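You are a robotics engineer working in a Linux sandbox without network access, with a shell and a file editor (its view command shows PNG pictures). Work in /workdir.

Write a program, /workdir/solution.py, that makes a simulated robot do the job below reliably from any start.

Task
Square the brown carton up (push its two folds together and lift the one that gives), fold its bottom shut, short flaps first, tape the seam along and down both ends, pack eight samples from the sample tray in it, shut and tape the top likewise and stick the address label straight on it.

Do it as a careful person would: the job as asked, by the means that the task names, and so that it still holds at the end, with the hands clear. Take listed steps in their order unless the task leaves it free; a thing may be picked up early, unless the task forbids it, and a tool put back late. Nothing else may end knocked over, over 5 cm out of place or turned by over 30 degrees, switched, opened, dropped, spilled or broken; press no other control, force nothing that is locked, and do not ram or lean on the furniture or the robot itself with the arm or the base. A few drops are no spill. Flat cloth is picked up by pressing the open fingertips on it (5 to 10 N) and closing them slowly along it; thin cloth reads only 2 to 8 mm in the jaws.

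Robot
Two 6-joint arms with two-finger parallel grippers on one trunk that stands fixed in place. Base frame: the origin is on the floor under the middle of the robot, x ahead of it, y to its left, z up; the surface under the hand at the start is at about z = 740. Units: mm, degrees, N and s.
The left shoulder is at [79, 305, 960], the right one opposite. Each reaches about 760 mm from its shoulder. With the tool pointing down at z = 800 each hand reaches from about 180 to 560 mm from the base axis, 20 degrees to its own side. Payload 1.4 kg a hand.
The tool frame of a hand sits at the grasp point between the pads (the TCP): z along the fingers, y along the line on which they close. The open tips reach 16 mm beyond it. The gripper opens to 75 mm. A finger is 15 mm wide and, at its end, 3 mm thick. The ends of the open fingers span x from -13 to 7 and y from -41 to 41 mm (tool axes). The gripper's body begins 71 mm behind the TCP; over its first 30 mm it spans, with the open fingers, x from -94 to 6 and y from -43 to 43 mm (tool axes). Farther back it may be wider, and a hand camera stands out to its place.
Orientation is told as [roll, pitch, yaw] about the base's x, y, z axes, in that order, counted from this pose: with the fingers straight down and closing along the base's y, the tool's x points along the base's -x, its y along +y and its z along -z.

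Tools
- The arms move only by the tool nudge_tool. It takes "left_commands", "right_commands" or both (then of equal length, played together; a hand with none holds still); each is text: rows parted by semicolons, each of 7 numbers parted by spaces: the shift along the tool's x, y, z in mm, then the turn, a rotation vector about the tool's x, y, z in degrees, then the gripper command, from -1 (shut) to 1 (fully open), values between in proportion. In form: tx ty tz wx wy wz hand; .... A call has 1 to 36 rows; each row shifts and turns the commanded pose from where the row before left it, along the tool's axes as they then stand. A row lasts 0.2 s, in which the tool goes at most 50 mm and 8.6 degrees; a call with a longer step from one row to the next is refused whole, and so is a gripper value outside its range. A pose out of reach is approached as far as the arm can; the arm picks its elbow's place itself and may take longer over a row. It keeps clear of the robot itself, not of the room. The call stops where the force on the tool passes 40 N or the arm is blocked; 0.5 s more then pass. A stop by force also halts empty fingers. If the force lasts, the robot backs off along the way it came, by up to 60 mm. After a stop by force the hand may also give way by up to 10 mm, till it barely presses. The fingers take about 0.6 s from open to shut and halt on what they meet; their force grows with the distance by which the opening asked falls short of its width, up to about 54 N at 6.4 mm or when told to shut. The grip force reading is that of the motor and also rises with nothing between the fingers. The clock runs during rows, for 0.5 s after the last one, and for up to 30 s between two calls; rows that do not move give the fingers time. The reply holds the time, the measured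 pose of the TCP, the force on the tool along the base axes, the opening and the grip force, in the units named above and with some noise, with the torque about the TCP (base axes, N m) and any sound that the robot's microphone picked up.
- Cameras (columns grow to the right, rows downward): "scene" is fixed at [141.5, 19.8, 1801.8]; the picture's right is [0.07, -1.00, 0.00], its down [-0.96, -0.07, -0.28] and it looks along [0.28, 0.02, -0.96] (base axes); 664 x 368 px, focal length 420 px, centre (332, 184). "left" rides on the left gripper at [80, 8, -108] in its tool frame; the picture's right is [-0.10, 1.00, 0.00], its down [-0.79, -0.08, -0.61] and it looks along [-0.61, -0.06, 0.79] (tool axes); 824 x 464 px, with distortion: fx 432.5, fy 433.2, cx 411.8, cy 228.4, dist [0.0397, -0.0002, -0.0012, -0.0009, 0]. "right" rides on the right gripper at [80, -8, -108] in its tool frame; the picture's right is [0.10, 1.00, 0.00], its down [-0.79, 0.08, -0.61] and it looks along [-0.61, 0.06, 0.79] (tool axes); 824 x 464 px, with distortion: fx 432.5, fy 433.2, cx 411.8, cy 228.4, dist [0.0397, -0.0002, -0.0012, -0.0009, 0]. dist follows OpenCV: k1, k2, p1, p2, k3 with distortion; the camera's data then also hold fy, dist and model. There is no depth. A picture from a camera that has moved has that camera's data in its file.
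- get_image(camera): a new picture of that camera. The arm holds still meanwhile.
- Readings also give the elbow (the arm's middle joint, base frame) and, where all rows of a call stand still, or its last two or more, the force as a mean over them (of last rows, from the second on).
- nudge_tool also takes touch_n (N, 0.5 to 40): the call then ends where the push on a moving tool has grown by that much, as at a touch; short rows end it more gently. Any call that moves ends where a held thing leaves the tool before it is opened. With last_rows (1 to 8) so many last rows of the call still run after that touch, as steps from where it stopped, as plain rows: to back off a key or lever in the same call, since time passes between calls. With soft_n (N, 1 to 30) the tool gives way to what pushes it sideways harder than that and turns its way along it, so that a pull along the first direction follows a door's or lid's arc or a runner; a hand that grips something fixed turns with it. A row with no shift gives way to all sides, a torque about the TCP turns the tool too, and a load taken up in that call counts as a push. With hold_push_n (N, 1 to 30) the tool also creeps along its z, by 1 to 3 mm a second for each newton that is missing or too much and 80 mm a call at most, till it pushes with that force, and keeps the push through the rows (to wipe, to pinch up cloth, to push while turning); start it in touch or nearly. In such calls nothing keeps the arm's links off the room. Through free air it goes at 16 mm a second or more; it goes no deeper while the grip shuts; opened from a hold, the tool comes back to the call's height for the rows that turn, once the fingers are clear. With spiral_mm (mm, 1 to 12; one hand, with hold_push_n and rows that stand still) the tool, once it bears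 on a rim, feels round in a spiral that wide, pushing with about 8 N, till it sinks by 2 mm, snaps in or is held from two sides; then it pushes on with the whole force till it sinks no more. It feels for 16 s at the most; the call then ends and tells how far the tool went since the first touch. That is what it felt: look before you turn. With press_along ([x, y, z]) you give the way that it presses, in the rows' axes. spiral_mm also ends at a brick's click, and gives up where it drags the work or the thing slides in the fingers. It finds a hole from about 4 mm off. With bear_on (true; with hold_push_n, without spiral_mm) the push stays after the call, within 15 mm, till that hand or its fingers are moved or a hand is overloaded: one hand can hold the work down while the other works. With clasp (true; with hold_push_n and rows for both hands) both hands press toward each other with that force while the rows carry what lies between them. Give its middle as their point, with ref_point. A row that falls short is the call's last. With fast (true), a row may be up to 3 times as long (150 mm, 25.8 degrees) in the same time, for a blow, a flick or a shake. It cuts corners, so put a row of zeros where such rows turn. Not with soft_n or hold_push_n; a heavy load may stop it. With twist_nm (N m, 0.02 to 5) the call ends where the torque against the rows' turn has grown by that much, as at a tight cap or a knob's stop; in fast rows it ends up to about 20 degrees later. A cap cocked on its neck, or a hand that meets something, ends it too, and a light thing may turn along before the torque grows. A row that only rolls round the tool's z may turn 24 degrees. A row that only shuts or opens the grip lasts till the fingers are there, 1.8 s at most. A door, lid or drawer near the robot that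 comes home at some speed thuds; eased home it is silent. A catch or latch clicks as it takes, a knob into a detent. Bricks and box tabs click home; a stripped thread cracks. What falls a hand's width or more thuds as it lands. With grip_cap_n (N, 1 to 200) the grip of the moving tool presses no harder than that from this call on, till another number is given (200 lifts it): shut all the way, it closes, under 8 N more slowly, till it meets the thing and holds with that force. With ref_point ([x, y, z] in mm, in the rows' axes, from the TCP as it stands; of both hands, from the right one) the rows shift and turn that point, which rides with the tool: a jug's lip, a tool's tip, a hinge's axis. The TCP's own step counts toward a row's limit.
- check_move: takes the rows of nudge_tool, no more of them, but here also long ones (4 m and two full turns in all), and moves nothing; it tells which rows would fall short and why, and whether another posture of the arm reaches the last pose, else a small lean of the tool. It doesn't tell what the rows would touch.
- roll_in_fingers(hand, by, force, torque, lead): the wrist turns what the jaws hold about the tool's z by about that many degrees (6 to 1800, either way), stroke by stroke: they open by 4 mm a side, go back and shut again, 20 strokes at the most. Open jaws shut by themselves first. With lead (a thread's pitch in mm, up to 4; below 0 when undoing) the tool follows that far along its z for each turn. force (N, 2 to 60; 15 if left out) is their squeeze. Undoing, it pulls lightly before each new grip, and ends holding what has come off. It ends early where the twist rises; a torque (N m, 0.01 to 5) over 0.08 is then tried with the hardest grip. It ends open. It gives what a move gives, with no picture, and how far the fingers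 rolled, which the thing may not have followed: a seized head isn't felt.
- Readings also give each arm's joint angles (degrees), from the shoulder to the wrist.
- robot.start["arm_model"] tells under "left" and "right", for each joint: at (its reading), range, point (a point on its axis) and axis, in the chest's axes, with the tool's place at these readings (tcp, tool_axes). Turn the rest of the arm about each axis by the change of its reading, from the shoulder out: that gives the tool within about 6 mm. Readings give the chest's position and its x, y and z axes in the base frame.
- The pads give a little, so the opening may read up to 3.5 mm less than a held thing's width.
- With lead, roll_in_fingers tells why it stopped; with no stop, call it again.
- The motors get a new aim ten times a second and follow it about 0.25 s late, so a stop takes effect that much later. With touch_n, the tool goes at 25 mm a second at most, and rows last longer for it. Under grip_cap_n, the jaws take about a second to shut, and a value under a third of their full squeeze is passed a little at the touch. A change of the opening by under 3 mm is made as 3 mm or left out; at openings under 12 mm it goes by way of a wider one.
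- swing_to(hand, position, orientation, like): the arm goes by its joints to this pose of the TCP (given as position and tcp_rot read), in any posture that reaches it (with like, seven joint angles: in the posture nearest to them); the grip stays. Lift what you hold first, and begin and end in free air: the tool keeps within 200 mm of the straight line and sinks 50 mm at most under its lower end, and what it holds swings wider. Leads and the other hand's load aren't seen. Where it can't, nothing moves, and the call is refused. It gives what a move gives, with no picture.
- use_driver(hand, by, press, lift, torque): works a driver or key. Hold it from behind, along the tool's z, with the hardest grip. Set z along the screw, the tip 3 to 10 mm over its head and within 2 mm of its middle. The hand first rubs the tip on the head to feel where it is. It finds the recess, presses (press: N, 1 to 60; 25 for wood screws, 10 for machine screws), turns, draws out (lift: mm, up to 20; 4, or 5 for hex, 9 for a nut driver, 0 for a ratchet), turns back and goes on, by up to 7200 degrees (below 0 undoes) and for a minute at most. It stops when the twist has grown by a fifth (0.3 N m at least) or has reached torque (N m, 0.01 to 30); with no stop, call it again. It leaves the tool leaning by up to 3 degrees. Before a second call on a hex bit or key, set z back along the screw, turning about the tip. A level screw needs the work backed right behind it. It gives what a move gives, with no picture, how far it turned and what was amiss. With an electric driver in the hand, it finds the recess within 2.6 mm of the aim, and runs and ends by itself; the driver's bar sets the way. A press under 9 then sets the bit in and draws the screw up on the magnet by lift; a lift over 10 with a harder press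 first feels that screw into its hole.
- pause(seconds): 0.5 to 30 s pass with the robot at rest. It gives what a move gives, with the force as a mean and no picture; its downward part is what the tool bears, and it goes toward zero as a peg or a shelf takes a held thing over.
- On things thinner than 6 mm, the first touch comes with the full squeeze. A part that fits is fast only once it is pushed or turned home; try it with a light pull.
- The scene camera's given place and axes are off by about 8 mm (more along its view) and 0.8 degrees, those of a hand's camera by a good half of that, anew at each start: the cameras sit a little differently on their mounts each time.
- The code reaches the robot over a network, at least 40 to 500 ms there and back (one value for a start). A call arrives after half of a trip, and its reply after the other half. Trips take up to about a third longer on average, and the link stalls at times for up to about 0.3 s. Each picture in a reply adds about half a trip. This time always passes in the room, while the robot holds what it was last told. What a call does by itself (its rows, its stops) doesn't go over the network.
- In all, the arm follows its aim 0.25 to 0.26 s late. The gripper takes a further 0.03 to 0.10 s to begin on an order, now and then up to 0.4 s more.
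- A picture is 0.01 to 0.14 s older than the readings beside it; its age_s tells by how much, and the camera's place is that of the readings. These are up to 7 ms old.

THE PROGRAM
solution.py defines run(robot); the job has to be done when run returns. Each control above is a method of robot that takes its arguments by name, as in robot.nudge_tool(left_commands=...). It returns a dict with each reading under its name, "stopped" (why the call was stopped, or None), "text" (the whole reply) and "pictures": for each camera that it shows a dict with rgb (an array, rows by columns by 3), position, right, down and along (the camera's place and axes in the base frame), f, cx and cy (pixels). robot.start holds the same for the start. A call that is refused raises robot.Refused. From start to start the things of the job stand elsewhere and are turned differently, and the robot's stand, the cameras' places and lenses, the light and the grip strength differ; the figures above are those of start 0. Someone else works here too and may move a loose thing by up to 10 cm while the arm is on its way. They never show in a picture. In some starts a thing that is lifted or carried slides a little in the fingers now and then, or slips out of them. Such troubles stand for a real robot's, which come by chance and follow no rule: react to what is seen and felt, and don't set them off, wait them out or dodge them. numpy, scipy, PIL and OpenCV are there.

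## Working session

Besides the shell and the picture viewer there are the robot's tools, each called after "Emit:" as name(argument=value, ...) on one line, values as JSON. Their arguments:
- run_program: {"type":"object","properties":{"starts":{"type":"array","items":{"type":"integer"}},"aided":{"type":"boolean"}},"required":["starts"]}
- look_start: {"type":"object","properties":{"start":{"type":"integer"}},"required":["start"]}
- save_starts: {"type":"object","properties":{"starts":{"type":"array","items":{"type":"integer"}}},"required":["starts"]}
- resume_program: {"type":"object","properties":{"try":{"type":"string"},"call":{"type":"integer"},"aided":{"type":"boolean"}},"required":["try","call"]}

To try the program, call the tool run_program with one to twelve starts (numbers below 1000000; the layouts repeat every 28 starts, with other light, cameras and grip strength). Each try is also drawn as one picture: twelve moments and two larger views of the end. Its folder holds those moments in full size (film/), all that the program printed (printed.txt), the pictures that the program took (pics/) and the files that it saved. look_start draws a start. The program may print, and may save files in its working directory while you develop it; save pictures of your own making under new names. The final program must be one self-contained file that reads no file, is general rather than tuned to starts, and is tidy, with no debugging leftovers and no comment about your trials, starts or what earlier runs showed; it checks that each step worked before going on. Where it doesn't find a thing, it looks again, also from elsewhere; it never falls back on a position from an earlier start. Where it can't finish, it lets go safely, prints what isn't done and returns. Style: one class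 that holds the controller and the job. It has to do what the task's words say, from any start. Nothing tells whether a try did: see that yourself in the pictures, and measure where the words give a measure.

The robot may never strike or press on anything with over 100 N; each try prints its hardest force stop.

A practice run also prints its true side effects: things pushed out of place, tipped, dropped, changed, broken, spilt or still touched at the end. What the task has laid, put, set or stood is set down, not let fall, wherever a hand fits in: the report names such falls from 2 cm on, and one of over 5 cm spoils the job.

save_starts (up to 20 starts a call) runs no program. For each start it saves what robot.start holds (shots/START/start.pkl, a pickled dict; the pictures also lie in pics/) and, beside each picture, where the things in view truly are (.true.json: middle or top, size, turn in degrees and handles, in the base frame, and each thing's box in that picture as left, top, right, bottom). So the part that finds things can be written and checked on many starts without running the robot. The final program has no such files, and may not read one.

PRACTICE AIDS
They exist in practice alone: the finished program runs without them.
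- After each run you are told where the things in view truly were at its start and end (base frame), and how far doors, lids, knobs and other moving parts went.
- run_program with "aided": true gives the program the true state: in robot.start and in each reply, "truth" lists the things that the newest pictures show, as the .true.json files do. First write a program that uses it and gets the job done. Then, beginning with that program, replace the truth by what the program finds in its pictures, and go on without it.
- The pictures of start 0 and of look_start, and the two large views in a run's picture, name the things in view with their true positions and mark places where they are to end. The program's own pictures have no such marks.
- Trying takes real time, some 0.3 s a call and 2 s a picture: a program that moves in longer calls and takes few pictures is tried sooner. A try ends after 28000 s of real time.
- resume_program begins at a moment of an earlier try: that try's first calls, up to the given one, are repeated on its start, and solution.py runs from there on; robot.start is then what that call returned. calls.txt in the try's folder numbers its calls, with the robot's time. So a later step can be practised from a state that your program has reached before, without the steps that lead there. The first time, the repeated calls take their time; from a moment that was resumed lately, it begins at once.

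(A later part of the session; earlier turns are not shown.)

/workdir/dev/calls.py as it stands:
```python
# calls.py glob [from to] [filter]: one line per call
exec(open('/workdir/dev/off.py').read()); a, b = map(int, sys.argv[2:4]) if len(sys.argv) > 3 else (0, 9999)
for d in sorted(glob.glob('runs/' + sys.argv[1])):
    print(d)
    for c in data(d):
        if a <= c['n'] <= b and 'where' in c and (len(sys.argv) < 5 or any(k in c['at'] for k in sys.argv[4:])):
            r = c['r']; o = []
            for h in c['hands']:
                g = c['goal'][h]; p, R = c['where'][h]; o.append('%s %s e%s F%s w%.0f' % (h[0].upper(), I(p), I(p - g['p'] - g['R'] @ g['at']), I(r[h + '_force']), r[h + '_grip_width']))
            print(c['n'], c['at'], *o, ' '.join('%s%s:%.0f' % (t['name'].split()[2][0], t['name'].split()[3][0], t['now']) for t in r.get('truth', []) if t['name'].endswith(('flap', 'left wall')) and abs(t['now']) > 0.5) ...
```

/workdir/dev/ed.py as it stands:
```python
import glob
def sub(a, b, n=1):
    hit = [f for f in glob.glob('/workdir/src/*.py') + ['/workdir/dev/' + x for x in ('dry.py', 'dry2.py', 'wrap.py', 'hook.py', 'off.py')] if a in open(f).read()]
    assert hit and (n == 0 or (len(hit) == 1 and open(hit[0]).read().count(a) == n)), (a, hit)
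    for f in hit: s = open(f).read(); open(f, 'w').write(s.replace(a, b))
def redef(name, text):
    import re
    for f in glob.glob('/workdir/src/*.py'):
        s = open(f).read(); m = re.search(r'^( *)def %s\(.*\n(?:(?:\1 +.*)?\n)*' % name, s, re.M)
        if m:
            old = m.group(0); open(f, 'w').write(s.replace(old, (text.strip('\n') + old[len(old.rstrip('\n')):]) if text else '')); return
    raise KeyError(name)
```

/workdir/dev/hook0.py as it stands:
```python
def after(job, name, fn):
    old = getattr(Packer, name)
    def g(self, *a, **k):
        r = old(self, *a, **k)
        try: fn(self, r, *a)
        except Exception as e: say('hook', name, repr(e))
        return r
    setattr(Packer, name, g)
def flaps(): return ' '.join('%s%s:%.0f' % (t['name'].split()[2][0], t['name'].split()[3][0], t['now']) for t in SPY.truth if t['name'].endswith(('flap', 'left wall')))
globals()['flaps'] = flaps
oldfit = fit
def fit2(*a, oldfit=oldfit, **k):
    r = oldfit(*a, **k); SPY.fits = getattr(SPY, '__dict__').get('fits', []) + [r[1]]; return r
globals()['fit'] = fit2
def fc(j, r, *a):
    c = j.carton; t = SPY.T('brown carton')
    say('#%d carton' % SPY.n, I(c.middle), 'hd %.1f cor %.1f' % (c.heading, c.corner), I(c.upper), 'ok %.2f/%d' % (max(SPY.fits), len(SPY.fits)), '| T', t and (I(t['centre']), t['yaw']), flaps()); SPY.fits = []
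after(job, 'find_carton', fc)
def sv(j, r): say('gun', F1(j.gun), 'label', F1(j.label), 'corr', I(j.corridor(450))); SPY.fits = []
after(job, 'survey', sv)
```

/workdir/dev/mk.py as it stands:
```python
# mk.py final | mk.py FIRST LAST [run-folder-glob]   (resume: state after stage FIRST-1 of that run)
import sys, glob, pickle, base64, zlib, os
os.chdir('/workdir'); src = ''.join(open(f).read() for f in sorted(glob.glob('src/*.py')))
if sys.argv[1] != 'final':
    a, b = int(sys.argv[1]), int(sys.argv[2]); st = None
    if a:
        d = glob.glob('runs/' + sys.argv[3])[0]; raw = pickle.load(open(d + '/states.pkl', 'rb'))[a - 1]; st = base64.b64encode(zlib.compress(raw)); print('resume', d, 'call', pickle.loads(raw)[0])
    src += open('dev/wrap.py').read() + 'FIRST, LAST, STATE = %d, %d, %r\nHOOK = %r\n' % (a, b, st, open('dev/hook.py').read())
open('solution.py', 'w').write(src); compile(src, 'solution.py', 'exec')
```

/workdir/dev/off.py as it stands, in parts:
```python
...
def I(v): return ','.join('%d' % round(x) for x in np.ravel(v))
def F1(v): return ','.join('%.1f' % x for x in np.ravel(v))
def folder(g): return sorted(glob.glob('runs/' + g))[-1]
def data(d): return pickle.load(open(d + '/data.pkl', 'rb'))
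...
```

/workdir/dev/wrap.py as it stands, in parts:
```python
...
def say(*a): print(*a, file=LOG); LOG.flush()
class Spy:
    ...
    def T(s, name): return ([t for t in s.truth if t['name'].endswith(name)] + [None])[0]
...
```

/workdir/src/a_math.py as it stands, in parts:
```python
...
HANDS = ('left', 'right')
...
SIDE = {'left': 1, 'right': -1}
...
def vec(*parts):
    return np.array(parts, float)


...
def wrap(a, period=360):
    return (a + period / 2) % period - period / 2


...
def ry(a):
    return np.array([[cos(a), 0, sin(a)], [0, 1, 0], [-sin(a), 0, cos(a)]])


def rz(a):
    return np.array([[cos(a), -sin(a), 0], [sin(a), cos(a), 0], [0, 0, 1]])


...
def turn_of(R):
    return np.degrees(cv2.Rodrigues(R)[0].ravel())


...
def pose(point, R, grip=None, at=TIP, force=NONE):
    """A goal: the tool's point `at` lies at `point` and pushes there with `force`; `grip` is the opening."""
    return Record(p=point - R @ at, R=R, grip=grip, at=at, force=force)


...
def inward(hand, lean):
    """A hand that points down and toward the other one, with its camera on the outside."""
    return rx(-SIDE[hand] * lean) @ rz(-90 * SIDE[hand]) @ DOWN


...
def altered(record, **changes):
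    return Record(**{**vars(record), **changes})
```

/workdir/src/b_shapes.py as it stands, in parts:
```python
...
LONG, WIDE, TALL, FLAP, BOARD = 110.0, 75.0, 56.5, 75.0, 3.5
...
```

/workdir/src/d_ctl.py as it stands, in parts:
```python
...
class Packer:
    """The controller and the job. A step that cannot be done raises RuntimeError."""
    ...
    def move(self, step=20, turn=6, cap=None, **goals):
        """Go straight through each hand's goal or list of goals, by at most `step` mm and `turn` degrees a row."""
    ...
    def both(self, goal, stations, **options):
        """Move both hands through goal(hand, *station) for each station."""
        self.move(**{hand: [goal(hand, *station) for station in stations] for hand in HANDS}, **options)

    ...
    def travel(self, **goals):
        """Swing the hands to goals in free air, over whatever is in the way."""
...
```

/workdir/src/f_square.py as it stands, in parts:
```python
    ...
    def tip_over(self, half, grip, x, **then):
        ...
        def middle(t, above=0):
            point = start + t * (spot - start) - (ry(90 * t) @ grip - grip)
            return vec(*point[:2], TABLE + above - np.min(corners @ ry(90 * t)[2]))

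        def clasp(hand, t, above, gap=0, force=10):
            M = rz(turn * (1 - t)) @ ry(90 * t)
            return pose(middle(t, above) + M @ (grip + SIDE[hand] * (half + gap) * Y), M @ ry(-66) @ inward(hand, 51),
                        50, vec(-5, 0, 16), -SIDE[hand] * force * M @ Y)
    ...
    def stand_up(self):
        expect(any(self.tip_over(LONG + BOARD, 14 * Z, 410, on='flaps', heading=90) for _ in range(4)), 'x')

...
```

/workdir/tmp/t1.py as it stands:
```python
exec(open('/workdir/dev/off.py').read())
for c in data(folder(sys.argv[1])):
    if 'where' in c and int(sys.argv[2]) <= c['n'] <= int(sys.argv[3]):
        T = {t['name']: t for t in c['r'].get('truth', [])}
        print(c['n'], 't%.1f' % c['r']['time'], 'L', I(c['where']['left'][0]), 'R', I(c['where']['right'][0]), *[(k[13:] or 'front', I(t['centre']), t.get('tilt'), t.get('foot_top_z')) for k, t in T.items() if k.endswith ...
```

```bash
cd /workdir && cat runs/061*/log.txt | cut -c1-170
```

```text
== 2 stand #87 t175
trial 51 50 10 15 0
   (8, 0) 454,-77,746 1 0,0,-1 -1,-1,-6 0,10,-3 lw:90 rb:2 lb:2 rt:-0 lt:1
   (18, 4) 454,-76,756 1 -1,1,-2 -1,-1,-5 0,11,-4 lw:90 rb:2 lb:2 rt:-0 lt:1
   (30, 10) 454,-76,767 1 -1,1,-3 -1,-1,-6 1,11,-4 lw:90 rb:2 lb:2 rt:-0 lt:1
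trial 51 50 10 3 1
   (8, 0) 455,-76,745 1 -2,1,-2 -2,-1,-4 2,11,-3 lw:89 rb:2 lb:2 lt:1 rt:-0
   (18, 4) 451,-76,754 5 -1,1,-2 -1,-1,0 0,9,-3 lw:87 rb:2 lb:2 rt:-0 lt:1
   (30, 10) 463,-73,771 15 -3,-3,1 -3,4,2 -1,9,-1 lw:72 rb:4 lb:1 rt:-0 lt:1
trial 46 50 10 15 1
   (8, 0) 460,-75,748 2 -1,4,-3 -5,0,-3 2,26,-3 lw:88 lb:9 rb:5 rt:-0 lt:1
   (18, 4) 453,-75,756 6 -4,3,-3 -8,0,-6 1,28,-4 lw:88 lb:9 rb:6 rt:-0 lt:1
   (30, 10) 446,-75,768 12 -2,4,-2 -7,0,-5 -2,25,-4 lw:89 lb:10 rb:6 rt:-0 lt:1
trial 62 50 10 15 1
   (8, 0) 463,-79,745 1 -3,0,-4 -2,0,1 2,12,-2 lw:91 lb:1 rb:1 rt:-0 lt:1
   (18, 4) 456,-79,753 6 -3,1,-5 -3,0,-2 0,12,1 lw:91 lb:1 rb:1 rt:-0 lt:1
   (30, 10) 449,-78,765 11 -3,1,-3 -3,1,-1 0,9,-3 lw:91 lb:1 rb:1 rt:-0 lt:1
trial 51 0 10 15 0
   (8, 0) 467,-76,745 1 -3,0,-4 -1,-2,-3 1,11,-3 lw:87 lb:3 rb:1 rt:-0 lt:1
   (18, 4) 466,-75,755 1 -4,0,-4 -2,-2,-3 2,12,-3 lw:87 lb:3 rb:2 rt:-0 lt:1
   (30, 10) 466,-75,767 2 -3,0,-5 -2,-2,-3 1,12,-3 lw:87 lb:3 rb:2 rt:-0 lt:1
trial 51 70 10 15 1
   (8, 0) 470,-79,745 1 -2,2,-2 -4,-1,-3 1,9,-3 lw:91 lb:1 rb:1 rt:-0 lt:1
   (18, 4) 463,-75,742 0 -3,2,-3 -4,0,-4 0,10,-3 lw:90 rb:2 lb:1 lt:1 rt:-0
   (30, 10) 464,-76,743 1 -1,1,-1 -4,-1,-1 1,11,-2 lw:90 rb:2 lb:1 lt:1 rt:-0
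== done #123 t245
```

```bash
cd /workdir && cp dev/hook0.py dev/hook.py && python - <<'E'
exec(open('/workdir/dev/ed.py').read())
sub("inward(hand, 51)", "inward(hand, 59)")
sub("LONG + BOARD, 14 * Z", "LONG + BOARD, 22 * Z")
sub("-32 * X", "-36 * X")
E
python dev/dry.py 2 6 3 7 8 22; python dev/mk.py 2 6 '056_start22'
```

```text
t 389.40000000000026
tip_over:823/travel:603 r roll 3:-2 8:1
<genexpr>:839/tip_over:824 r roll 3:-2 8:1
<genexpr>:839/tip_over:834 r roll 3:-2 8:1
tip_over:835/travel:603 r carton 3:53 7:10
fold_short_flaps:865/travel:603 l carton 3:10 7:10 8:10 22:10
fold_short_flaps:865/travel:603 r carton 3:10 7:10 8:10 22:10
<genexpr>:842/tip_over:834 l turn J3 3:6
tip_over:835/travel:603 l carton 3:5 7:20 8:26 22:26
tip_over:823/travel:603 r feeder 3:-4
<genexpr>:843/tip_over:834 r feeder 3:-4
resume runs/056_start22 call 87
```

Emit:
resume_program(try="056_start22", call=87, aided=true)

```text
start 22: the program ran to its end; ended at 267 s after 37 calls; force stops 0; side effects: none; picture: runs/062_start22/film.png
truly, at the start (base frame, mm): brown carton middle [409.0, 0.0, 742.0], turned -80.0 degrees; sample middle [466.0, 299.0, 768.0], turned -114.0 degrees; brown carton inside top [360.0, -8.0, 818.0], turned -80.0 degrees; sample middle [294.0, 258.0, 768.0], turned -110.0 degrees; sample middle [391.0, 319.0, 768.0], turned -103.0 degrees; sample middle [315.0, 339.0, 768.0], turned -117.0 degrees; sample middle [369.0, 238.0, 768.0], turned -96.0 degrees; sample middle [520.0, 198.0, 768.0], turned -93.0 degrees; sample middle [444.0, 218.0, 768.0], turned -107.0 degrees; sample middle [541.0, 279.0, 768.0], turned -100.0 degrees; address label middle [385.0, -514.0, 820.0], turned -90.0 degrees; brown carton front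 bottom flap middle [316.0, -16.0, 742.0], turned to 0.0 degrees (shut 90.0, open 0.0); brown carton left bottom flap middle [314.0, 19.0, 748.0], turned to 0.0 degrees (shut 90.0, open 0.0); sample tray middle [417.0, 268.0, 746.0], turned -105.0 degrees; brown carton back bottom flap middle [342.0, -164.0, 751.0], turned to 0.0 degrees (shut 90.0, open 0.0); brown carton left wall middle [403.0, 35.0, 748.0], turned to 2.0 degrees (shut 90.0, open 0.0)
truly, at the end (base frame, mm): brown carton middle [410.0, 2.0, 742.0], turned -73.0 degrees; sample middle [466.0, 299.0, 768.0], turned -114.0 degrees; sample middle [294.0, 258.0, 768.0], turned -110.0 degrees; sample middle [391.0, 319.0, 768.0], turned -103.0 degrees; sample middle [315.0, 339.0, 768.0], turned -117.0 degrees; sample middle [369.0, 238.0, 768.0], turned -96.0 degrees; sample middle [520.0, 198.0, 768.0], turned -93.0 degrees; sample middle [444.0, 218.0, 768.0], turned -107.0 degrees; sample middle [541.0, 279.0, 768.0], turned -100.0 degrees; address label middle [385.0, -514.0, 820.0], turned -90.0 degrees; brown carton back bottom flap middle [328.0, -53.0, 892.0], turned to 0.3 degrees (shut 90.0, open 0.0); brown carton back wall middle [418.0, -26.0, 893.0], turned to 101.1 degrees (shut 90.0, open 0.0); brown carton left bottom flap middle [296.0, 69.0, 818.0], turned to 0.0 degrees (shut 90.0, open 0.0); brown carton right bottom flap middle [360.0, -144.0, 817.0], turned to 1.4 degrees (shut 90.0, open 0.0); brown carton left wall middle [382.0, 95.0, 818.0], turned to 78.9 degrees (shut 90.0, open 0.0); brown carton right wall middle [446.0, -119.0, 817.0], turned to 78.9 degrees (shut 90.0, open 0.0)
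truly, parts that move: brown carton front bottom flap turns from 90 (shut) to 0 (open) degrees: 0 at the start, 0 to 0 on the way, 0 at the end; brown carton left bottom flap turns from 90 (shut) to 0 (open) degrees: 0 at the start, 0 to 0 on the way, 0 at the end; brown carton back bottom flap turns from 90 (shut) to 0 (open) degrees: 0 at the start, 0 to 0.3 on the way, 0.3 at the end; brown carton left wall turns from 90 (shut) to 0 (open) degrees: 2 at the start, 2 to 90 on the way, 78.9 at the end; brown carton right bottom flap turns from 90 (shut) to 0 (open) degrees: -0 at the start, -0 to 1.4 on the way, 1.4 at the end; brown carton back wall turns from 90 (shut) to 0 (open) degrees: 91 at the start, 91 to 122.1 on the way, 101.1 at the end; brown carton right wall turns from 90 (shut) to 0 (open) degrees: 89 at the start, 57.9 to 90 on the way, 78.9 at the end; brown carton right top flap turns from 90 (shut) to 0 (open) degrees: -0 at the start, -0 to -0 on the way, -0 at the end
FAIL #121 RuntimeError('x') [('stand_up', 839), ('expect', 160)]
```

```bash
cd /workdir && cat runs/062*/log.txt | cut -c1-170
```

```text
== 2 stand #87 t175
#97 carton 428,-52,818 hd -91.1 cor 88.9 0,0,0,0 ok 0.89/2 | T ('442,-45,742', -90.0) bb:0 rb:-0 lb:0 lw:89
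#105 carton 417,-38,817 hd -84.3 cor 78.1 0,0,0,0 ok 0.92/2 | T ('429,-16,742', -84.0) bb:0 rb:1 lb:0 lw:78
#113 carton 407,-30,818 hd -78.9 cor 81.5 0,0,0,0 ok 0.93/2 | T ('419,-12,742', -78.0) bb:0 lb:0 rb:1 lw:81
#121 carton 401,-20,817 hd -73.6 cor 79.4 0,0,0,0 ok 0.91/2 | T ('410,2,742', -73.0) bb:0 lb:0 rb:1 lw:79
FAIL #121 RuntimeError('x') [('stand_up', 839), ('expect', 160)]
```

```bash
cd /workdir && python tmp/t1.py '062*' 88 102 | cut -c1-130; python dev/calls.py '062*' 89 92;  python dev/calls.py '062*' 99 100; python - <<'E'
exec(open('/workdir/dev/off.py').read())
for run,ns in (('062*',(89,90,91,99,100)),('060*',(89,90,91))):
  for c in data(folder(run)):
    if c['n'] in ns:
        print(c['n'], *[(h[0], F1(turn_of(c['where'][h][1] @ c['goal'][h]['R'].T)), c['r'][h+'_torque'], I(c['r'][h+'_joint angles'])) for h in HANDS])
E
```

```text
88 t182.9 L 443,79,839 R 438,-244,836 ('front', '454,-74,742', 0, [740.0, 743.0]) -1,0,2 0,0,1
89 t185.3 L 441,31,843 R 436,-197,840 ('front', '456,-77,742', 0, [740.0, 743.0]) -1,12,1 0,-10,2
90 t187.3 L 435,44,886 R 429,-183,884 ('front', '444,-61,742', 0, [740.0, 744.0]) 0,9,-1 0,-11,-2
91 t189.2 L 428,53,913 R 426,-169,909 ('front', '445,-48,742', 0, [740.0, 744.0]) -1,8,0 0,-8,1
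92 t191.0 L 415,52,932 R 415,-140,930 ('front', '442,-45,742', 0, [740.0, 743.0]) -1,0,-1 -2,1,0
93 t193.6 L 422,115,916 R 419,-203,914 ('front', '442,-45,742', 0, [740.0, 743.0]) -3,-1,-1 -2,2,0
94 t198.9 L 283,131,1044 R 273,-158,1043 ('front', '442,-45,742', 0, [740.0, 743.0]) 0,0,-1 0,1,-1
98 t207.2 L 432,110,837 R 430,-213,836 ('front', '442,-45,742', 0, [740.0, 743.0]) 0,-1,1 0,0,2
99 t209.7 L 429,61,840 R 427,-166,839 ('front', '444,-47,742', 0, [740.0, 744.0]) 1,10,-2 1,-10,0
100 t211.8 L 415,53,896 R 415,-146,891 ('front', '435,-29,788', 25, [740.0, 837.0]) 0,1,-2 1,-2,-2
101 t214.4 L 427,113,887 R 422,-204,886 ('front', '429,-16,742', 0, [740.0, 743.0]) 1,0,-2 -1,0,0
102 t220.9 L 282,132,1044 R 274,-159,1043 ('front', '429,-16,742', 0, [740.0, 743.0]) 0,0,-1 -1,0,0
runs/062_start22
89 both:577 L 441,31,843 e0,-1,3 F-1,12,1 w50 R 436,-197,840 e1,-1,-1 F0,-10,2 w50 lw:90 lt:1 
90 both:577 L 435,44,886 e0,0,0 F0,9,-1 w50 R 429,-183,884 e-1,0,-3 F0,-11,-2 w50 lw:88 lt:1 
91 both:577 L 428,53,913 e-1,-4,4 F-1,8,0 w50 R 426,-169,909 e0,1,1 F0,-8,1 w50 lw:89 
92 both:577 L 415,52,932 e-8,-18,17 F-1,0,-1 w50 R 415,-140,930 e-5,17,15 F-2,1,0 w50 lw:89 
runs/062_start22
99 both:577 L 429,61,840 e-1,0,0 F1,10,-2 w50 R 427,-166,839 e1,0,-1 F1,-10,0 w50 lw:90 lt:1 
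100 both:577 L 415,53,896 e-12,-15,10 F0,1,-2 w50 R 415,-146,891 e-8,13,4 F1,-2,-2 w50 rb:1 lw:58 lt:1 
89 ('l', '-0.1,-0.7,0.1', [0.04, -0.01, -0.02], '25,41,0,143,-81,54,-79') ('r', '-0.3,-0.6,-0.4', [0.04, 0.02, -0.06], '-6,33,0,156,-78,25,-92')
90 ('l', '0.5,-1.2,-0.3', [0.28, -0.04, -0.13], '22,19,0,140,-43,49,-73') ('r', '-0.3,-0.5,0.2', [-0.18, -0.02, 0.2], '-3,8,0,147,-26,28,-92')
91 ('l', '-0.5,-1.3,-1.4', [0.17, -0.02, -0.08], '19,12,0,128,-11,42,-69') ('r', '-0.1,-1.5,0.5', [-0.13, 0.02, 0.19], '0,5,0,132,6,29,-88')
99 ('l', '0.1,0.0,0.0', [-0.01, -0.13, 0.07], '21,40,0,148,-84,50,-81') ('r', '-0.0,0.1,-0.3', [-0.01, 0.11, -0.07], '1,35,0,159,-87,31,-86')
100 ('l', '-2.7,-0.9,-5.5', [0.02, -0.06, 0.0], '19,16,0,143,-43,41,-75') ('r', '2.6,-0.0,3.7', [0.0, -0.03, -0.08], '3,7,0,150,-34,28,-84')
89 ('l', '0.1,-0.6,0.0', [-0.05, -0.04, -0.02], '30,40,0,144,-80,66,-79') ('r', '-0.2,0.2,-0.3', [0.09, -0.04, -0.02], '-2,34,0,160,-86,37,-88')
90 ('l', '0.8,-0.5,-0.2', [0.29, -0.06, -0.1], '26,17,0,140,-39,60,-73') ('r', '-0.3,-0.4,0.4', [-0.19, -0.02, 0.16], '1,4,0,151,-30,38,-87')
91 ('l', '0.1,-0.8,-0.4', [0.16, -0.1, -0.06], '22,11,0,127,-7,52,-68') ('r', '0.4,-2.1,1.3', [-0.16, 0.03, 0.18], '3,2,0,133,4,38,-84')
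```

```bash
cd /workdir && cp dev/hook0.py dev/hook.py; cat >> dev/hook.py <<'E'
def trial(self):
    t0, m0 = vec(*SPY.T('brown carton')['centre']), self.carton.middle.copy()
    for lean, g, F, rot in ((59, 50, 10, 0), (70, 50, 10, 0), (70, 50, 10, 1), (59, 50, 22, 1), (59, 0, 10, 1), (59, 25, 10, 1), (59, 50, 4, 1)):
        t = SPY.T('brown carton'); c = altered(self.carton, middle=m0 + (t['centre'] - t0) * (1, 1, 0), heading=t['yaw'] - 1); say('trial', lean, g, F, rot)
        def clasp(hand, up, tip, gap=0, force=F):
            M = rz(wrap(c.heading, 90)) @ ry(tip * rot)
            return pose(c.middle + up * Z + M @ ((22 + (lean - 59) * 1.5) * Z + SIDE[hand] * (113.5 + gap) * Y), M @ ry(-62) @ inward(hand, lean), g, vec(-5, 0, 16), -SIDE[hand] * force * M @ Y)
        self.move(**{hand: clasp(hand, 0, 0, 45, 0) for hand in HANDS}) if self.grip['left'] < 75 else self.travel(**{hand: clasp(hand, 0, 0, 45, 0) for hand in HANDS})
        self.both(clasp, [(0, 0, 0, 0), (0, 0)], step=10)
        for st in ((10, 0), (22, 5), (35, 12)) if rot else ((15, 0), (15, 0, 0, 7), (15, 0, 0, 5), (15, 0, 0, 3), (15, 0, 0, 2), (15, 0, 0, 1), (15, 0, 0, 0)):
            self.both(clasp, [st], step=15); t = SPY.T('brown carton'); say('  ', st, I(t['centre']), t['tilt'], *[(I(self.reply[h + '_force']), self.reply[h + '_torque'][0]) for h in HANDS])
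        self.both(clasp, [(0, 0, 0, F * rot), (0, 0, 0, 0), (0, 0, 45, 0)], step=10)
Packer.stand_up = trial
E
python dev/mk.py 2 2 '056_start22'
```

```text
resume runs/056_start22 call 87
```

Emit:
resume_program(try="056_start22", call=87, aided=true)

```text
start 22: the program ran to its end; ended at 256 s after 50 calls; force stops 0; side effects: none; picture: runs/063_start22/film.png
truly, at the start (base frame, mm): brown carton middle [409.0, 0.0, 742.0], turned -80.0 degrees; sample middle [466.0, 299.0, 768.0], turned -114.0 degrees; brown carton inside top [360.0, -8.0, 818.0], turned -80.0 degrees; sample middle [294.0, 258.0, 768.0], turned -110.0 degrees; sample middle [391.0, 319.0, 768.0], turned -103.0 degrees; sample middle [315.0, 339.0, 768.0], turned -117.0 degrees; sample middle [369.0, 238.0, 768.0], turned -96.0 degrees; sample middle [520.0, 198.0, 768.0], turned -93.0 degrees; sample middle [444.0, 218.0, 768.0], turned -107.0 degrees; sample middle [541.0, 279.0, 768.0], turned -100.0 degrees; address label middle [385.0, -514.0, 820.0], turned -90.0 degrees; brown carton front bottom flap middle [316.0, -16.0, 742.0], turned to 0.0 degrees (shut 90.0, open 0.0); brown carton left bottom flap middle [314.0, 19.0, 748.0], turned to 0.0 degrees (shut 90.0, open 0.0); sample tray middle [417.0, 268.0, 746.0], turned -105.0 degrees; brown carton back bottom flap middle [342.0, -164.0, 751.0], turned to 0.0 degrees (shut 90.0, open 0.0); brown carton left wall middle [403.0, 35.0, 748.0], turned to 2.0 degrees (shut 90.0, open 0.0)
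truly, at the end (base frame, mm): brown carton middle [451.0, -63.0, 742.0], turned -101.0 degrees; sample middle [466.0, 299.0, 768.0], turned -114.0 degrees; sample middle [391.0, 319.0, 768.0], turned -103.0 degrees; sample middle [315.0, 339.0, 768.0], turned -117.0 degrees; sample middle [520.0, 198.0, 768.0], turned -93.0 degrees; sample middle [541.0, 279.0, 768.0], turned -100.0 degrees; address label middle [385.0, -514.0, 820.0], turned -90.0 degrees; brown carton right wall middle [431.0, -172.0, 819.0], turned to 90.6 degrees (shut 90.0, open 0.0); brown carton left wall middle [472.0, 48.0, 819.0], turned to 90.6 degrees (shut 90.0, open 0.0); brown carton left bottom flap middle [383.0, 63.0, 819.0], turned to 1.3 degrees (shut 90.0, open 0.0); brown carton right bottom flap middle [343.0, -155.0, 819.0], turned to 1.1 degrees (shut 90.0, open 0.0); brown carton right top flap middle [519.0, -189.0, 819.0], turned to 0.0 degrees (shut 90.0, open 0.0); brown carton left top flap middle [560.0, 31.0, 819.0], turned to 1.2 degrees (shut 90.0, open 0.0); red tape gun middle [376.0, -368.0, 774.0], turned 0.0 degrees; brown carton back wall middle [452.0, -61.0, 895.0], turned to 89.4 degrees (shut 90.0, open 0.0); sample tray middle [417.0, 268.0, 746.0], turned -105.0 degrees
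truly, parts that move: brown carton front bottom flap turns from 90 (shut) to 0 (open) degrees: 0 at the start, 0 to 0 on the way, 0 at the end; brown carton left bottom flap turns from 90 (shut) to 0 (open) degrees: 0 at the start, 0 to 1.3 on the way, 1.3 at the end; brown carton back bottom flap turns from 90 (shut) to 0 (open) degrees: 0 at the start, 0 to 0 on the way, 0 at the end; brown carton left wall turns from 90 (shut) to 0 (open) degrees: 2 at the start, 2 to 134.9 on the way, 90.6 at the end; brown carton right bottom flap turns from 90 (shut) to 0 (open) degrees: -0 at the start, -0 to 1.4 on the way, 1.1 at the end; brown carton back wall turns from 90 (shut) to 0 (open) degrees: 91 at the start, 89.4 to 124 on the way, 89.4 at the end; brown carton right wall turns from 90 (shut) to 0 (open) degrees: 89 at the start, 56 to 134.9 on the way, 90.6 at the end; brown carton left top flap turns from 90 (shut) to 0 (open) degrees: 1.3 at the start, 1.2 to 1.3 on the way, 1.2 at the end
done
```

```bash
cd /workdir && cat runs/063*/log.txt | cut -c1-170
```

```text
== 2 stand #87 t175
trial 59 50 10 0
   (15, 0) 454,-76,753 1 ('1,10,-3', 0.03) ('-1,-9,-3', 0.05)
   (15, 0, 0, 7) 454,-75,753 1 ('1,8,-3', 0.0) ('0,-7,0', 0.04)
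   (15, 0, 0, 5) 453,-75,752 1 ('0,6,-2', 0.01) ('0,-5,1', 0.07)
   (15, 0, 0, 3) 453,-75,751 1 ('0,4,-2', -0.01) ('1,-4,-2', 0.0)
   (15, 0, 0, 2) 453,-75,752 1 ('-1,3,0', 0.0) ('0,-3,1', 0.02)
   (15, 0, 0, 1) 453,-75,751 1 ('0,3,-1', 0.01) ('0,-2,-3', 0.08)
   (15, 0, 0, 0) 457,-75,742 0 ('1,0,0', 0.02) ('0,1,0', -0.02)
trial 70 50 10 0
   (15, 0) 454,-78,752 2 ('1,8,-3', 0.04) ('0,-7,-1', 0.0)
   (15, 0, 0, 7) 454,-78,752 2 ('0,7,-2', 0.04) ('-1,-7,0', -0.05)
   (15, 0, 0, 5) 453,-78,751 2 ('1,5,-3', 0.0) ('-1,-4,-1', 0.02)
   (15, 0, 0, 3) 453,-78,751 2 ('-1,4,-1', 0.0) ('-2,-3,0', 0.01)
   (15, 0, 0, 2) 454,-78,750 2 ('0,2,0', 0.03) ('1,-3,-1', 0.03)
   (15, 0, 0, 1) 454,-79,750 2 ('1,1,-3', -0.01) ('0,-1,-2', -0.06)
   (15, 0, 0, 0) 459,-79,743 0 ('-1,1,0', 0.0) ('2,-1,-1', 0.01)
trial 70 50 10 1
   (10, 0) 453,-80,748 1 ('1,9,0', 0.09) ('-1,-9,1', -0.15)
   (22, 5) 446,-80,760 6 ('1,10,-3', 0.11) ('-1,-9,-3', -0.09)
   (35, 12) 438,-80,774 13 ('1,9,-2', 0.12) ('1,-10,0', -0.13)
trial 59 50 22 1
   (10, 0) 455,-84,747 2 ('0,21,-2', -0.01) ('-1,-21,-4', -0.14)
   (22, 5) 449,-84,759 6 ('0,22,0', 0.03) ('0,-22,-4', -0.22)
   (35, 12) 438,-103,806 32 ('0,6,2', -0.03) ('-2,-6,-3', -0.42)
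trial 59 0 10 1
   (10, 0) 435,-86,749 1 ('2,10,-2', 0.0) ('0,-10,-3', -0.01)
   (22, 5) 429,-86,761 5 ('1,10,-2', 0.03) ('0,-11,-3', 0.04)
   (35, 12) 432,-55,771 16 ('0,1,-1', -0.03) ('0,-2,-2', -0.08)
trial 59 25 10 1
   (10, 0) 438,-37,746 2 ('4,10,-3', -0.11) ('0,-10,-3', 0.1)
   (22, 5) 438,-45,752 6 ('3,10,-1', -0.13) ('0,-9,-1', 0.03)
   (35, 12) 442,-52,782 22 ('1,2,0', 0.04) ('0,-3,-3', -0.05)
trial 59 50 4 1
   (10, 0) 446,-58,745 2 ('2,6,-2', -0.11) ('0,-4,-2', 0.13)
   (22, 5) 448,-60,750 4 ('1,5,-4', -0.12) ('0,-4,-1', 0.05)
   (35, 12) 452,-65,742 0 ('0,3,-3', -0.04) ('0,-5,-2', 0.01)
== done #137 t256
```

```bash
cd /workdir && cp dev/hook0.py dev/hook.py; python dev/mk.py 0 6
```

```text
(no output)
```

Emit:
run_program(starts=[25,2,7], aided=true)

```text
start 25: the program ran to its end; ended at 205 s after 98 calls; force stops 0; side effects: none; picture: runs/064_start25/film.png
truly, at the start (base frame, mm): brown carton middle [400.0, -1.0, 742.0], turned -90.0 degrees; sample middle [501.0, 221.0, 768.0], turned 72.0 degrees; brown carton inside top [350.0, -1.0, 818.0], turned -90.0 degrees; sample middle [457.0, 327.0, 768.0], turned 68.0 degrees; sample middle [383.0, 354.0, 768.0], turned 82.0 degrees; sample middle [575.0, 195.0, 768.0], turned 58.0 degrees; sample middle [355.0, 275.0, 768.0], turned 75.0 degrees; sample middle [428.0, 248.0, 768.0], turned 61.0 degrees; sample middle [530.0, 300.0, 768.0], turned 79.0 degrees; sample middle [603.0, 274.0, 768.0], turned 65.0 degrees; address label middle [435.0, -514.0, 820.0], turned -90.0 degrees; brown carton front bottom flap middle [306.0, -1.0, 742.0], turned to 0.0 degrees (shut 90.0, open 0.0); brown carton left bottom flap middle [310.0, 34.0, 748.0], turned to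 0.0 degrees (shut 90.0, open 0.0); brown carton back bottom flap middle [306.0, -151.0, 751.0], turned to 0.0 degrees (shut 90.0, open 0.0); brown carton left wall middle [400.0, 34.0, 748.0], turned to 2.0 degrees (shut 90.0, open 0.0); sample tray middle [479.0, 274.0, 746.0], turned 70.0 degrees
truly, at the end (base frame, mm): brown carton middle [458.0, -5.0, 742.0], turned -91.0 degrees; sample middle [501.0, 221.0, 768.0], turned 72.0 degrees; brown carton inside top [408.0, -4.0, 818.0], turned -91.0 degrees; sample middle [457.0, 327.0, 768.0], turned 68.0 degrees; sample middle [383.0, 354.0, 768.0], turned 82.0 degrees; sample middle [575.0, 195.0, 768.0], turned 58.0 degrees; sample middle [355.0, 275.0, 768.0], turned 75.0 degrees; sample middle [428.0, 248.0, 768.0], turned 61.0 degrees; sample middle [530.0, 300.0, 768.0], turned 79.0 degrees; sample middle [603.0, 274.0, 768.0], turned 65.0 degrees; address label middle [435.0, -514.0, 820.0], turned -90.0 degrees; brown carton left bottom flap middle [368.0, 31.0, 748.0], turned to 0.0 degrees (shut 90.0, open 0.0); brown carton back bottom flap middle [362.0, -154.0, 751.0], turned to 0.0 degrees (shut 90.0, open 0.0); brown carton front bottom flap middle [364.0, -4.0, 742.0], turned to 0.0 degrees (shut 90.0, open 0.0); brown carton left wall middle [458.0, 30.0, 748.0], turned to 2.0 degrees (shut 90.0, open 0.0); brown carton back wall middle [456.0, -155.0, 751.0], turned to 178.0 degrees (shut 90.0, open 0.0)
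truly, parts that move: brown carton front bottom flap turns from 90 (shut) to 0 (open) degrees: 0 at the start, 0 to 0 on the way, 0 at the end; brown carton left bottom flap turns from 90 (shut) to 0 (open) degrees: 0 at the start, 0 to 0 on the way, 0 at the end; brown carton back bottom flap turns from 90 (shut) to 0 (open) degrees: 0 at the start, 0 to 0 on the way, 0 at the end; brown carton left wall turns from 90 (shut) to 0 (open) degrees: 2 at the start, 2 to 2 on the way, 2 at the end; brown carton back wall turns from 90 (shut) to 0 (open) degrees: 178 at the start, 178 to 178 on the way, 178 at the end; brown carton back top flap turns from 90 (shut) to 0 (open) degrees: 0 at the start, 0 to 0 on the way, 0 at the end; brown carton right top flap turns from 90 (shut) to 0 (open) degrees: -0 at the start, -0 to -0 on the way, -0 at the end; brown carton left top flap turns from 90 (shut) to 0 (open) degrees: 0 at the start, 0 to 0 on the way, 0 at the end
FAIL #95 RuntimeError('the carton does not show as it should') [('square_up', 806), ('g', 4), ('find_carton', 730)]

start 2: the program ran to its end; ended at 299 s after 122 calls; force stops 0; side effects: none; picture: runs/064_start2/film.png
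truly, at the start (base frame, mm): brown carton middle [465.0, 1.0, 742.0], turned -94.0 degrees; sample middle [322.0, 270.0, 768.0], turned 96.0 degrees; brown carton inside top [416.0, 4.0, 818.0], turned -94.0 degrees; sample middle [400.0, 355.0, 768.0], turned 88.0 degrees; sample middle [322.0, 354.0, 768.0], turned 103.0 degrees; sample middle [400.0, 271.0, 768.0], turned 81.0 degrees; sample middle [556.0, 356.0, 768.0], turned 85.0 degrees; sample middle [556.0, 272.0, 768.0], turned 78.0 degrees; sample middle [478.0, 271.0, 768.0], turned 93.0 degrees; sample middle [478.0, 355.0, 768.0], turned 100.0 degrees; address label middle [485.0, -514.0, 820.0], turned -90.0 degrees; sample tray middle [439.0, 313.0, 746.0], turned 91.0 degrees; brown carton left bottom flap middle [378.0, 41.0, 748.0], turned to 0.0 degrees (shut 90.0, open 0.0); brown carton front bottom flap middle [371.0, 7.0, 742.0], turned to 0.0 degrees (shut 90.0, open 0.0); brown carton back bottom flap middle [362.0, -143.0, 751.0], turned to 0.0 degrees (shut 90.0, open 0.0); brown carton left wall middle [467.0, 36.0, 748.0], turned to 2.0 degrees (shut 90.0, open 0.0)
truly, at the end (base frame, mm): brown carton middle [408.0, 45.0, 742.0], turned -71.0 degrees; sample middle [322.0, 270.0, 768.0], turned 96.0 degrees; sample middle [400.0, 355.0, 768.0], turned 88.0 degrees; sample middle [322.0, 354.0, 768.0], turned 103.0 degrees; sample middle [400.0, 271.0, 768.0], turned 81.0 degrees; sample middle [556.0, 356.0, 768.0], turned 85.0 degrees; sample middle [556.0, 272.0, 768.0], turned 78.0 degrees; sample middle [478.0, 271.0, 768.0], turned 93.0 degrees; sample middle [478.0, 355.0, 768.0], turned 100.0 degrees; address label middle [485.0, -514.0, 820.0], turned -90.0 degrees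; brown carton back bottom flap middle [330.0, -15.0, 892.0], turned to 0.3 degrees (shut 90.0, open 0.0); brown carton left bottom flap middle [292.0, 106.0, 818.0], turned to 0.0 degrees (shut 90.0, open 0.0); brown carton back wall middle [418.0, 16.0, 892.0], turned to 101.8 degrees (shut 90.0, open 0.0); brown carton left wall middle [377.0, 136.0, 818.0], turned to 78.2 degrees (shut 90.0, open 0.0); brown carton right bottom flap middle [365.0, -104.0, 817.0], turned to 1.3 degrees (shut 90.0, open 0.0); brown carton back top flap middle [507.0, 47.0, 892.0], turned to 0.3 degrees (shut 90.0, open 0.0)
truly, parts that move: brown carton left bottom flap turns from 90 (shut) to 0 (open) degrees: 0 at the start, 0 to 0 on the way, 0 at the end; brown carton front bottom flap turns from 90 (shut) to 0 (open) degrees: 0 at the start, 0 to 0.3 on the way, 0.3 at the end; brown carton back bottom flap turns from 90 (shut) to 0 (open) degrees: 0 at the start, 0 to 0.3 on the way, 0.3 at the end; brown carton left wall turns from 90 (shut) to 0 (open) degrees: 2 at the start, 2 to 105.2 on the way, 78.2 at the end; brown carton right bottom flap turns from 90 (shut) to 0 (open) degrees: -0 at the start, -0 to 1.3 on the way, 1.3 at the end; brown carton back wall turns from 90 (shut) to 0 (open) degrees: 178 at the start, 45 to 178 on the way, 101.8 at the end; brown carton back top flap turns from 90 (shut) to 0 (open) degrees: 0 at the start, 0 to 0.3 on the way, 0.3 at the end; brown carton right top flap turns from 90 (shut) to 0 (open) degrees: -0 at the start, -0 to -0 on the way, -0 at the end
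FAIL #119 RuntimeError('x') [('stand_up', 839), ('expect', 160)]

start 7: the program ran to its end; ended at 226 s after 105 calls; force stops 0; side effects: none; picture: runs/064_start7/film.png
truly, at the start (base frame, mm): brown carton middle [296.0, 117.0, 742.0], turned -92.0 degrees; sample middle [356.0, 474.0, 768.0], turned -102.0 degrees; brown carton inside top [246.0, 119.0, 818.0], turned -92.0 degrees; sample middle [508.0, 437.0, 768.0], turned -99.0 degrees; sample middle [487.0, 356.0, 768.0], turned -92.0 degrees; sample middle [336.0, 393.0, 768.0], turned -95.0 degrees; sample middle [412.0, 374.0, 768.0], turned -106.0 degrees; sample middle [432.0, 456.0, 768.0], turned -113.0 degrees; sample middle [280.0, 493.0, 768.0], turned -116.0 degrees; sample middle [260.0, 411.0, 768.0], turned -109.0 degrees; address label middle [385.0, -414.0, 820.0], turned -90.0 degrees; brown carton back wall middle [289.0, -33.0, 751.0], turned to 178.0 degrees (shut 90.0, open 0.0); brown carton back bottom flap middle [195.0, -29.0, 751.0], turned to 0.0 degrees (shut 90.0, open 0.0); brown carton back top flap middle [383.0, -37.0, 751.0], turned to 0.0 degrees (shut 90.0, open 0.0); brown carton front bottom flap middle [202.0, 121.0, 742.0], turned to 0.0 degrees (shut 90.0, open 0.0); brown carton left wall middle [297.0, 152.0, 748.0], turned to 2.0 degrees (shut 90.0, open 0.0)
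truly, at the end (base frame, mm): brown carton middle [450.0, 69.0, 742.0], turned -91.0 degrees; sample middle [356.0, 474.0, 768.0], turned -102.0 degrees; brown carton inside top [400.0, 70.0, 818.0], turned -91.0 degrees; sample middle [508.0, 437.0, 768.0], turned -99.0 degrees; sample middle [487.0, 356.0, 768.0], turned -92.0 degrees; sample middle [336.0, 393.0, 768.0], turned -95.0 degrees; sample middle [412.0, 374.0, 768.0], turned -106.0 degrees; sample middle [432.0, 456.0, 768.0], turned -113.0 degrees; sample middle [280.0, 493.0, 768.0], turned -116.0 degrees; sample middle [260.0, 411.0, 768.0], turned -109.0 degrees; address label middle [385.0, -414.0, 820.0], turned -90.0 degrees; brown carton back bottom flap middle [353.0, -79.0, 751.0], turned to 0.0 degrees (shut 90.0, open 0.0); brown carton left bottom flap middle [360.0, 105.0, 748.0], turned to 0.0 degrees (shut 90.0, open 0.0); brown carton right bottom flap middle [357.0, -115.0, 744.0], turned to 0.0 degrees (shut 90.0, open 0.0); brown carton front bottom flap middle [356.0, 70.0, 742.0], turned to 0.0 degrees (shut 90.0, open 0.0); brown carton back wall middle [447.0, -81.0, 751.0], turned to 178.0 degrees (shut 90.0, open 0.0)
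truly, parts that move: brown carton back wall turns from 90 (shut) to 0 (open) degrees: 178 at the start, 178 to 178 on the way, 178 at the end; brown carton back bottom flap turns from 90 (shut) to 0 (open) degrees: 0 at the start, 0 to 0 on the way, 0 at the end; brown carton back top flap turns from 90 (shut) to 0 (open) degrees: 0 at the start, 0 to 0 on the way, 0 at the end; brown carton front bottom flap turns from 90 (shut) to 0 (open) degrees: 0 at the start, 0 to 0 on the way, 0 at the end; brown carton left wall turns from 90 (shut) to 0 (open) degrees: 2 at the start, 2 to 2 on the way, 2 at the end; brown carton left top flap turns from 90 (shut) to 0 (open) degrees: 0 at the start, 0 to 0 on the way, 0 at the end; brown carton front top flap turns from 90 (shut) to 0 (open) degrees: 0 at the start, 0 to 0 on the way, 0 at the end; brown carton right top flap turns from 90 (shut) to 0 (open) degrees: -0 at the start, -0 to -0 on the way, 0 at the end
FAIL #102 RuntimeError('the carton does not show as it should') [('square_up', 806), ('g', 4), ('find_carton', 730)]
```

```bash
cd /workdir; tail -n 30 runs/064*/log.txt | cut -c1-150
```

```text
==> runs/064_start2/log.txt <==
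== 0 survey #0 t0
gun 477.8,-367.3,0.5 label 487.0,-514.1,-0.1 corr -296,220
== 1 square #60 t104
#64 carton 461,-74,746 hd -93.8 cor 2.0 0,0,0,0 ok 0.99/1 | T ('465,1,742', -94.0) lb:0 bb:0 fb:0 lw:2
#70 carton 455,-8,746 hd -90.1 cor 2.0 0,0,0,0 ok 0.98/3 | T ('454,68,742', -90.0) lb:0 fb:0 rb:-0 lw:2 bb:0
#87 carton 456,-3,818 hd -91.1 cor 89.6 0,0,0,0 ok 0.91/1 | T ('454,-3,742', -91.0) bb:0 lb:0 rb:-0 lw:89
== 2 stand #87 t202
#95 carton 438,2,817 hd -84.5 cor 80.1 0,0,0,0 ok 0.88/2 | T ('435,15,742', -85.0) bb:0 lb:-0 rb:0 lw:80
#103 carton 423,10,818 hd -79.3 cor 81.0 0,0,0,0 ok 0.87/2 | T ('419,21,742', -79.0) bb:0 lb:-0 rb:1 lw:81
#111 carton 409,15,817 hd -74.5 cor 79.4 0,0,0,0 ok 0.84/2 | T ('404,28,742', -74.0) bb:0 lb:-0 rb:1 lw:79
#119 carton 415,30,817 hd -70.6 cor 78.7 0,0,0,0 ok 0.87/2 | T ('408,45,742', -71.0) bb:0 lb:0 lw:78 rb:1 bt:0
FAIL #119 RuntimeError('x') [('stand_up', 839), ('expect', 160)]

==> runs/064_start25/log.txt <==
== 0 survey #0 t0
gun 417.3,-366.7,0.5 label 426.7,-513.2,0.1 corr -324,132
== 1 square #60 t95
#64 carton 391,-76,746 hd -90.0 cor 2.0 0,0,0,0 ok 0.98/1 | T None lb:0 bb:0 fb:0 lw:2
#70 carton 448,-81,746 hd -90.7 cor 2.0 0,0,0,0 ok 0.94/1 | T ('458,-6,742', -91.0) lb:0 bb:0 rb:-0 fb:0 lw:2
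FAIL #95 RuntimeError('the carton does not show as it should') [('square_up', 806), ('g', 4), ('find_carton', 730)]

==> runs/064_start7/log.txt <==
== 0 survey #0 t0
gun 370.2,-273.5,-0.2 label 377.9,-420.2,-0.4 corr -232,285
== 1 square #60 t97
#64 carton 292,37,746 hd -93.1 cor 2.0 0,0,0,0 ok 0.81/1 | T ('296,117,742', -92.0) lb:0 fb:0 bb:0 lw:2
#71 carton 434,11,746 hd -95.6 cor 2.0 0,0,0,0 ok 0.99/10 | T ('442,92,742', -95.0) rb:-0 bb:0 lb:0 fb:0
#77 carton 445,12,746 hd -92.7 cor 2.0 0,0,0,0 ok 0.95/1 | T ('450,93,742', -92.0) lb:0 fb:0 bb:0 lw:2
FAIL #102 RuntimeError('the carton does not show as it should') [('square_up', 806), ('g', 4), ('find_carton', 730)]
```

```bash
cd /workdir && cp dev/hook0.py dev/hook.py; cat >> dev/hook.py <<'E'
def trial(self):
    t0, m0 = vec(*SPY.T('brown carton')['centre']), self.carton.middle.copy()
    for lean, g, F, p0, sts in ((59, 50, 6, -30, ((8, 0), (18, 0), (35, 0))), (59, 50, 6, -62, ((20, 0), (40, 0), (60, 0))), (59, 50, 6, -30, ((10, 0), (22, 5), (35, 12))), (59, 50, 6, -50, ((10, 0), (22, -5), (35, -12))), (70, 50, 6, -62, ((22, 5), (35, 12), (50, 20), (62, 30)))):
        t = SPY.T('brown carton'); c = altered(self.carton, middle=m0 + (t['centre'] - t0) * (1, 1, 0), heading=t['yaw'] - 1); say('trial', lean, g, F, p0)
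        def clasp(hand, up, tip, gap=0, force=F):
            M = rz(wrap(c.heading, 90)) @ ry(tip)
            return pose(c.middle + up * Z + M @ ((22 + (lean - 59) * 1.5) * Z + SIDE[hand] * (113.5 + gap) * Y), M @ ry(p0) @ inward(hand, lean), g, vec(-5, 0, 16), -SIDE[hand] * force * M @ Y)
        self.move(**{hand: clasp(hand, 0, 0, 45, 0) for hand in HANDS}) if self.grip['left'] < 75 else self.travel(**{hand: clasp(hand, 0, 0, 45, 0) for hand in HANDS})
        self.both(clasp, [(0, 0, 0, 0), (0, 0)], step=10)
        for st in sts:
            self.both(clasp, [st], step=15); t = SPY.T('brown carton'); say('  ', st, I(t['centre']), t['tilt'], *[(I(self.reply[h + '_force']), self.reply[h + '_torque'][0], self.reply[h + '_grip_width'], self.reply[h + '_grip_force']) for h in HANDS], self.heard)
            if t['centre'][2] < 744 and st[0] > 15: break
        self.both(clasp, [(0, 0), (0, 0, 0, 0), (0, 0, 45, 0)], step=10)
Packer.stand_up = trial
E
python dev/mk.py 2 2 '056_start22'
```

```text
resume runs/056_start22 call 87
```

Emit:
resume_program(try="056_start22", call=87, aided=true)

```text
start 22: the program ran to its end; ended at 228 s after 28 calls; force stops 0; side effects: none; picture: runs/065_start22/film.png
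truly, at the start (base frame, mm): brown carton middle [409.0, 0.0, 742.0], turned -80.0 degrees; sample middle [466.0, 299.0, 768.0], turned -114.0 degrees; brown carton inside top [360.0, -8.0, 818.0], turned -80.0 degrees; sample middle [294.0, 258.0, 768.0], turned -110.0 degrees; sample middle [391.0, 319.0, 768.0], turned -103.0 degrees; sample middle [315.0, 339.0, 768.0], turned -117.0 degrees; sample middle [369.0, 238.0, 768.0], turned -96.0 degrees; sample middle [520.0, 198.0, 768.0], turned -93.0 degrees; sample middle [444.0, 218.0, 768.0], turned -107.0 degrees; sample middle [541.0, 279.0, 768.0], turned -100.0 degrees; address label middle [385.0, -514.0, 820.0], turned -90.0 degrees; brown carton front bottom flap middle [316.0, -16.0, 742.0], turned to 0.0 degrees (shut 90.0, open 0.0); brown carton left bottom flap middle [314.0, 19.0, 748.0], turned to 0.0 degrees (shut 90.0, open 0.0); sample tray middle [417.0, 268.0, 746.0], turned -105.0 degrees; brown carton back bottom flap middle [342.0, -164.0, 751.0], turned to 0.0 degrees (shut 90.0, open 0.0); brown carton left wall middle [403.0, 35.0, 748.0], turned to 2.0 degrees (shut 90.0, open 0.0)
truly, at the end (base frame, mm): brown carton middle [460.0, -79.0, 742.0], turned -90.0 degrees; sample middle [466.0, 299.0, 768.0], turned -114.0 degrees; sample middle [391.0, 319.0, 768.0], turned -103.0 degrees; sample middle [315.0, 339.0, 768.0], turned -117.0 degrees; sample middle [520.0, 198.0, 768.0], turned -93.0 degrees; sample middle [541.0, 279.0, 768.0], turned -100.0 degrees; address label middle [385.0, -514.0, 820.0], turned -90.0 degrees; brown carton right wall middle [460.0, -192.0, 819.0], turned to 89.0 degrees (shut 90.0, open 0.0); brown carton left wall middle [460.0, 32.0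, 819.0], turned to 89.0 degrees (shut 90.0, open 0.0); brown carton right bottom flap middle [370.0, -192.0, 818.0], turned to -0.0 degrees (shut 90.0, open 0.0); brown carton left bottom flap middle [370.0, 32.0, 819.0], turned to 0.0 degrees (shut 90.0, open 0.0); brown carton right top flap middle [550.0, -192.0, 818.0], turned to -0.0 degrees (shut 90.0, open 0.0); brown carton left top flap middle [550.0, 31.0, 819.0], turned to 1.3 degrees (shut 90.0, open 0.0); red tape gun middle [376.0, -368.0, 774.0], turned 0.0 degrees; brown carton back wall middle [460.0, -81.0, 895.0], turned to 91.0 degrees (shut 90.0, open 0.0); brown carton back bottom flap middle [367.0, -81.0, 895.0], turned to 0.0 degrees (shut 90.0, open 0.0)
truly, parts that move: brown carton front bottom flap turns from 90 (shut) to 0 (open) degrees: 0 at the start, 0 to 0 on the way, 0 at the end; brown carton left bottom flap turns from 90 (shut) to 0 (open) degrees: 0 at the start, 0 to 0 on the way, 0 at the end; brown carton back bottom flap turns from 90 (shut) to 0 (open) degrees: 0 at the start, 0 to 0 on the way, 0 at the end; brown carton left wall turns from 90 (shut) to 0 (open) degrees: 2 at the start, 2 to 90.3 on the way, 89 at the end; brown carton right bottom flap turns from 90 (shut) to 0 (open) degrees: -0 at the start, -0 to -0 on the way, -0 at the end; brown carton back wall turns from 90 (shut) to 0 (open) degrees: 91 at the start, 91 to 91 on the way, 91 at the end; brown carton right wall turns from 90 (shut) to 0 (open) degrees: 89 at the start, 88.1 to 90.3 on the way, 89 at the end; brown carton left top flap turns from 90 (shut) to 0 (open) degrees: 1.3 at the start, 1.3 to 1.3 on the way, 1.3 at the end
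done
```

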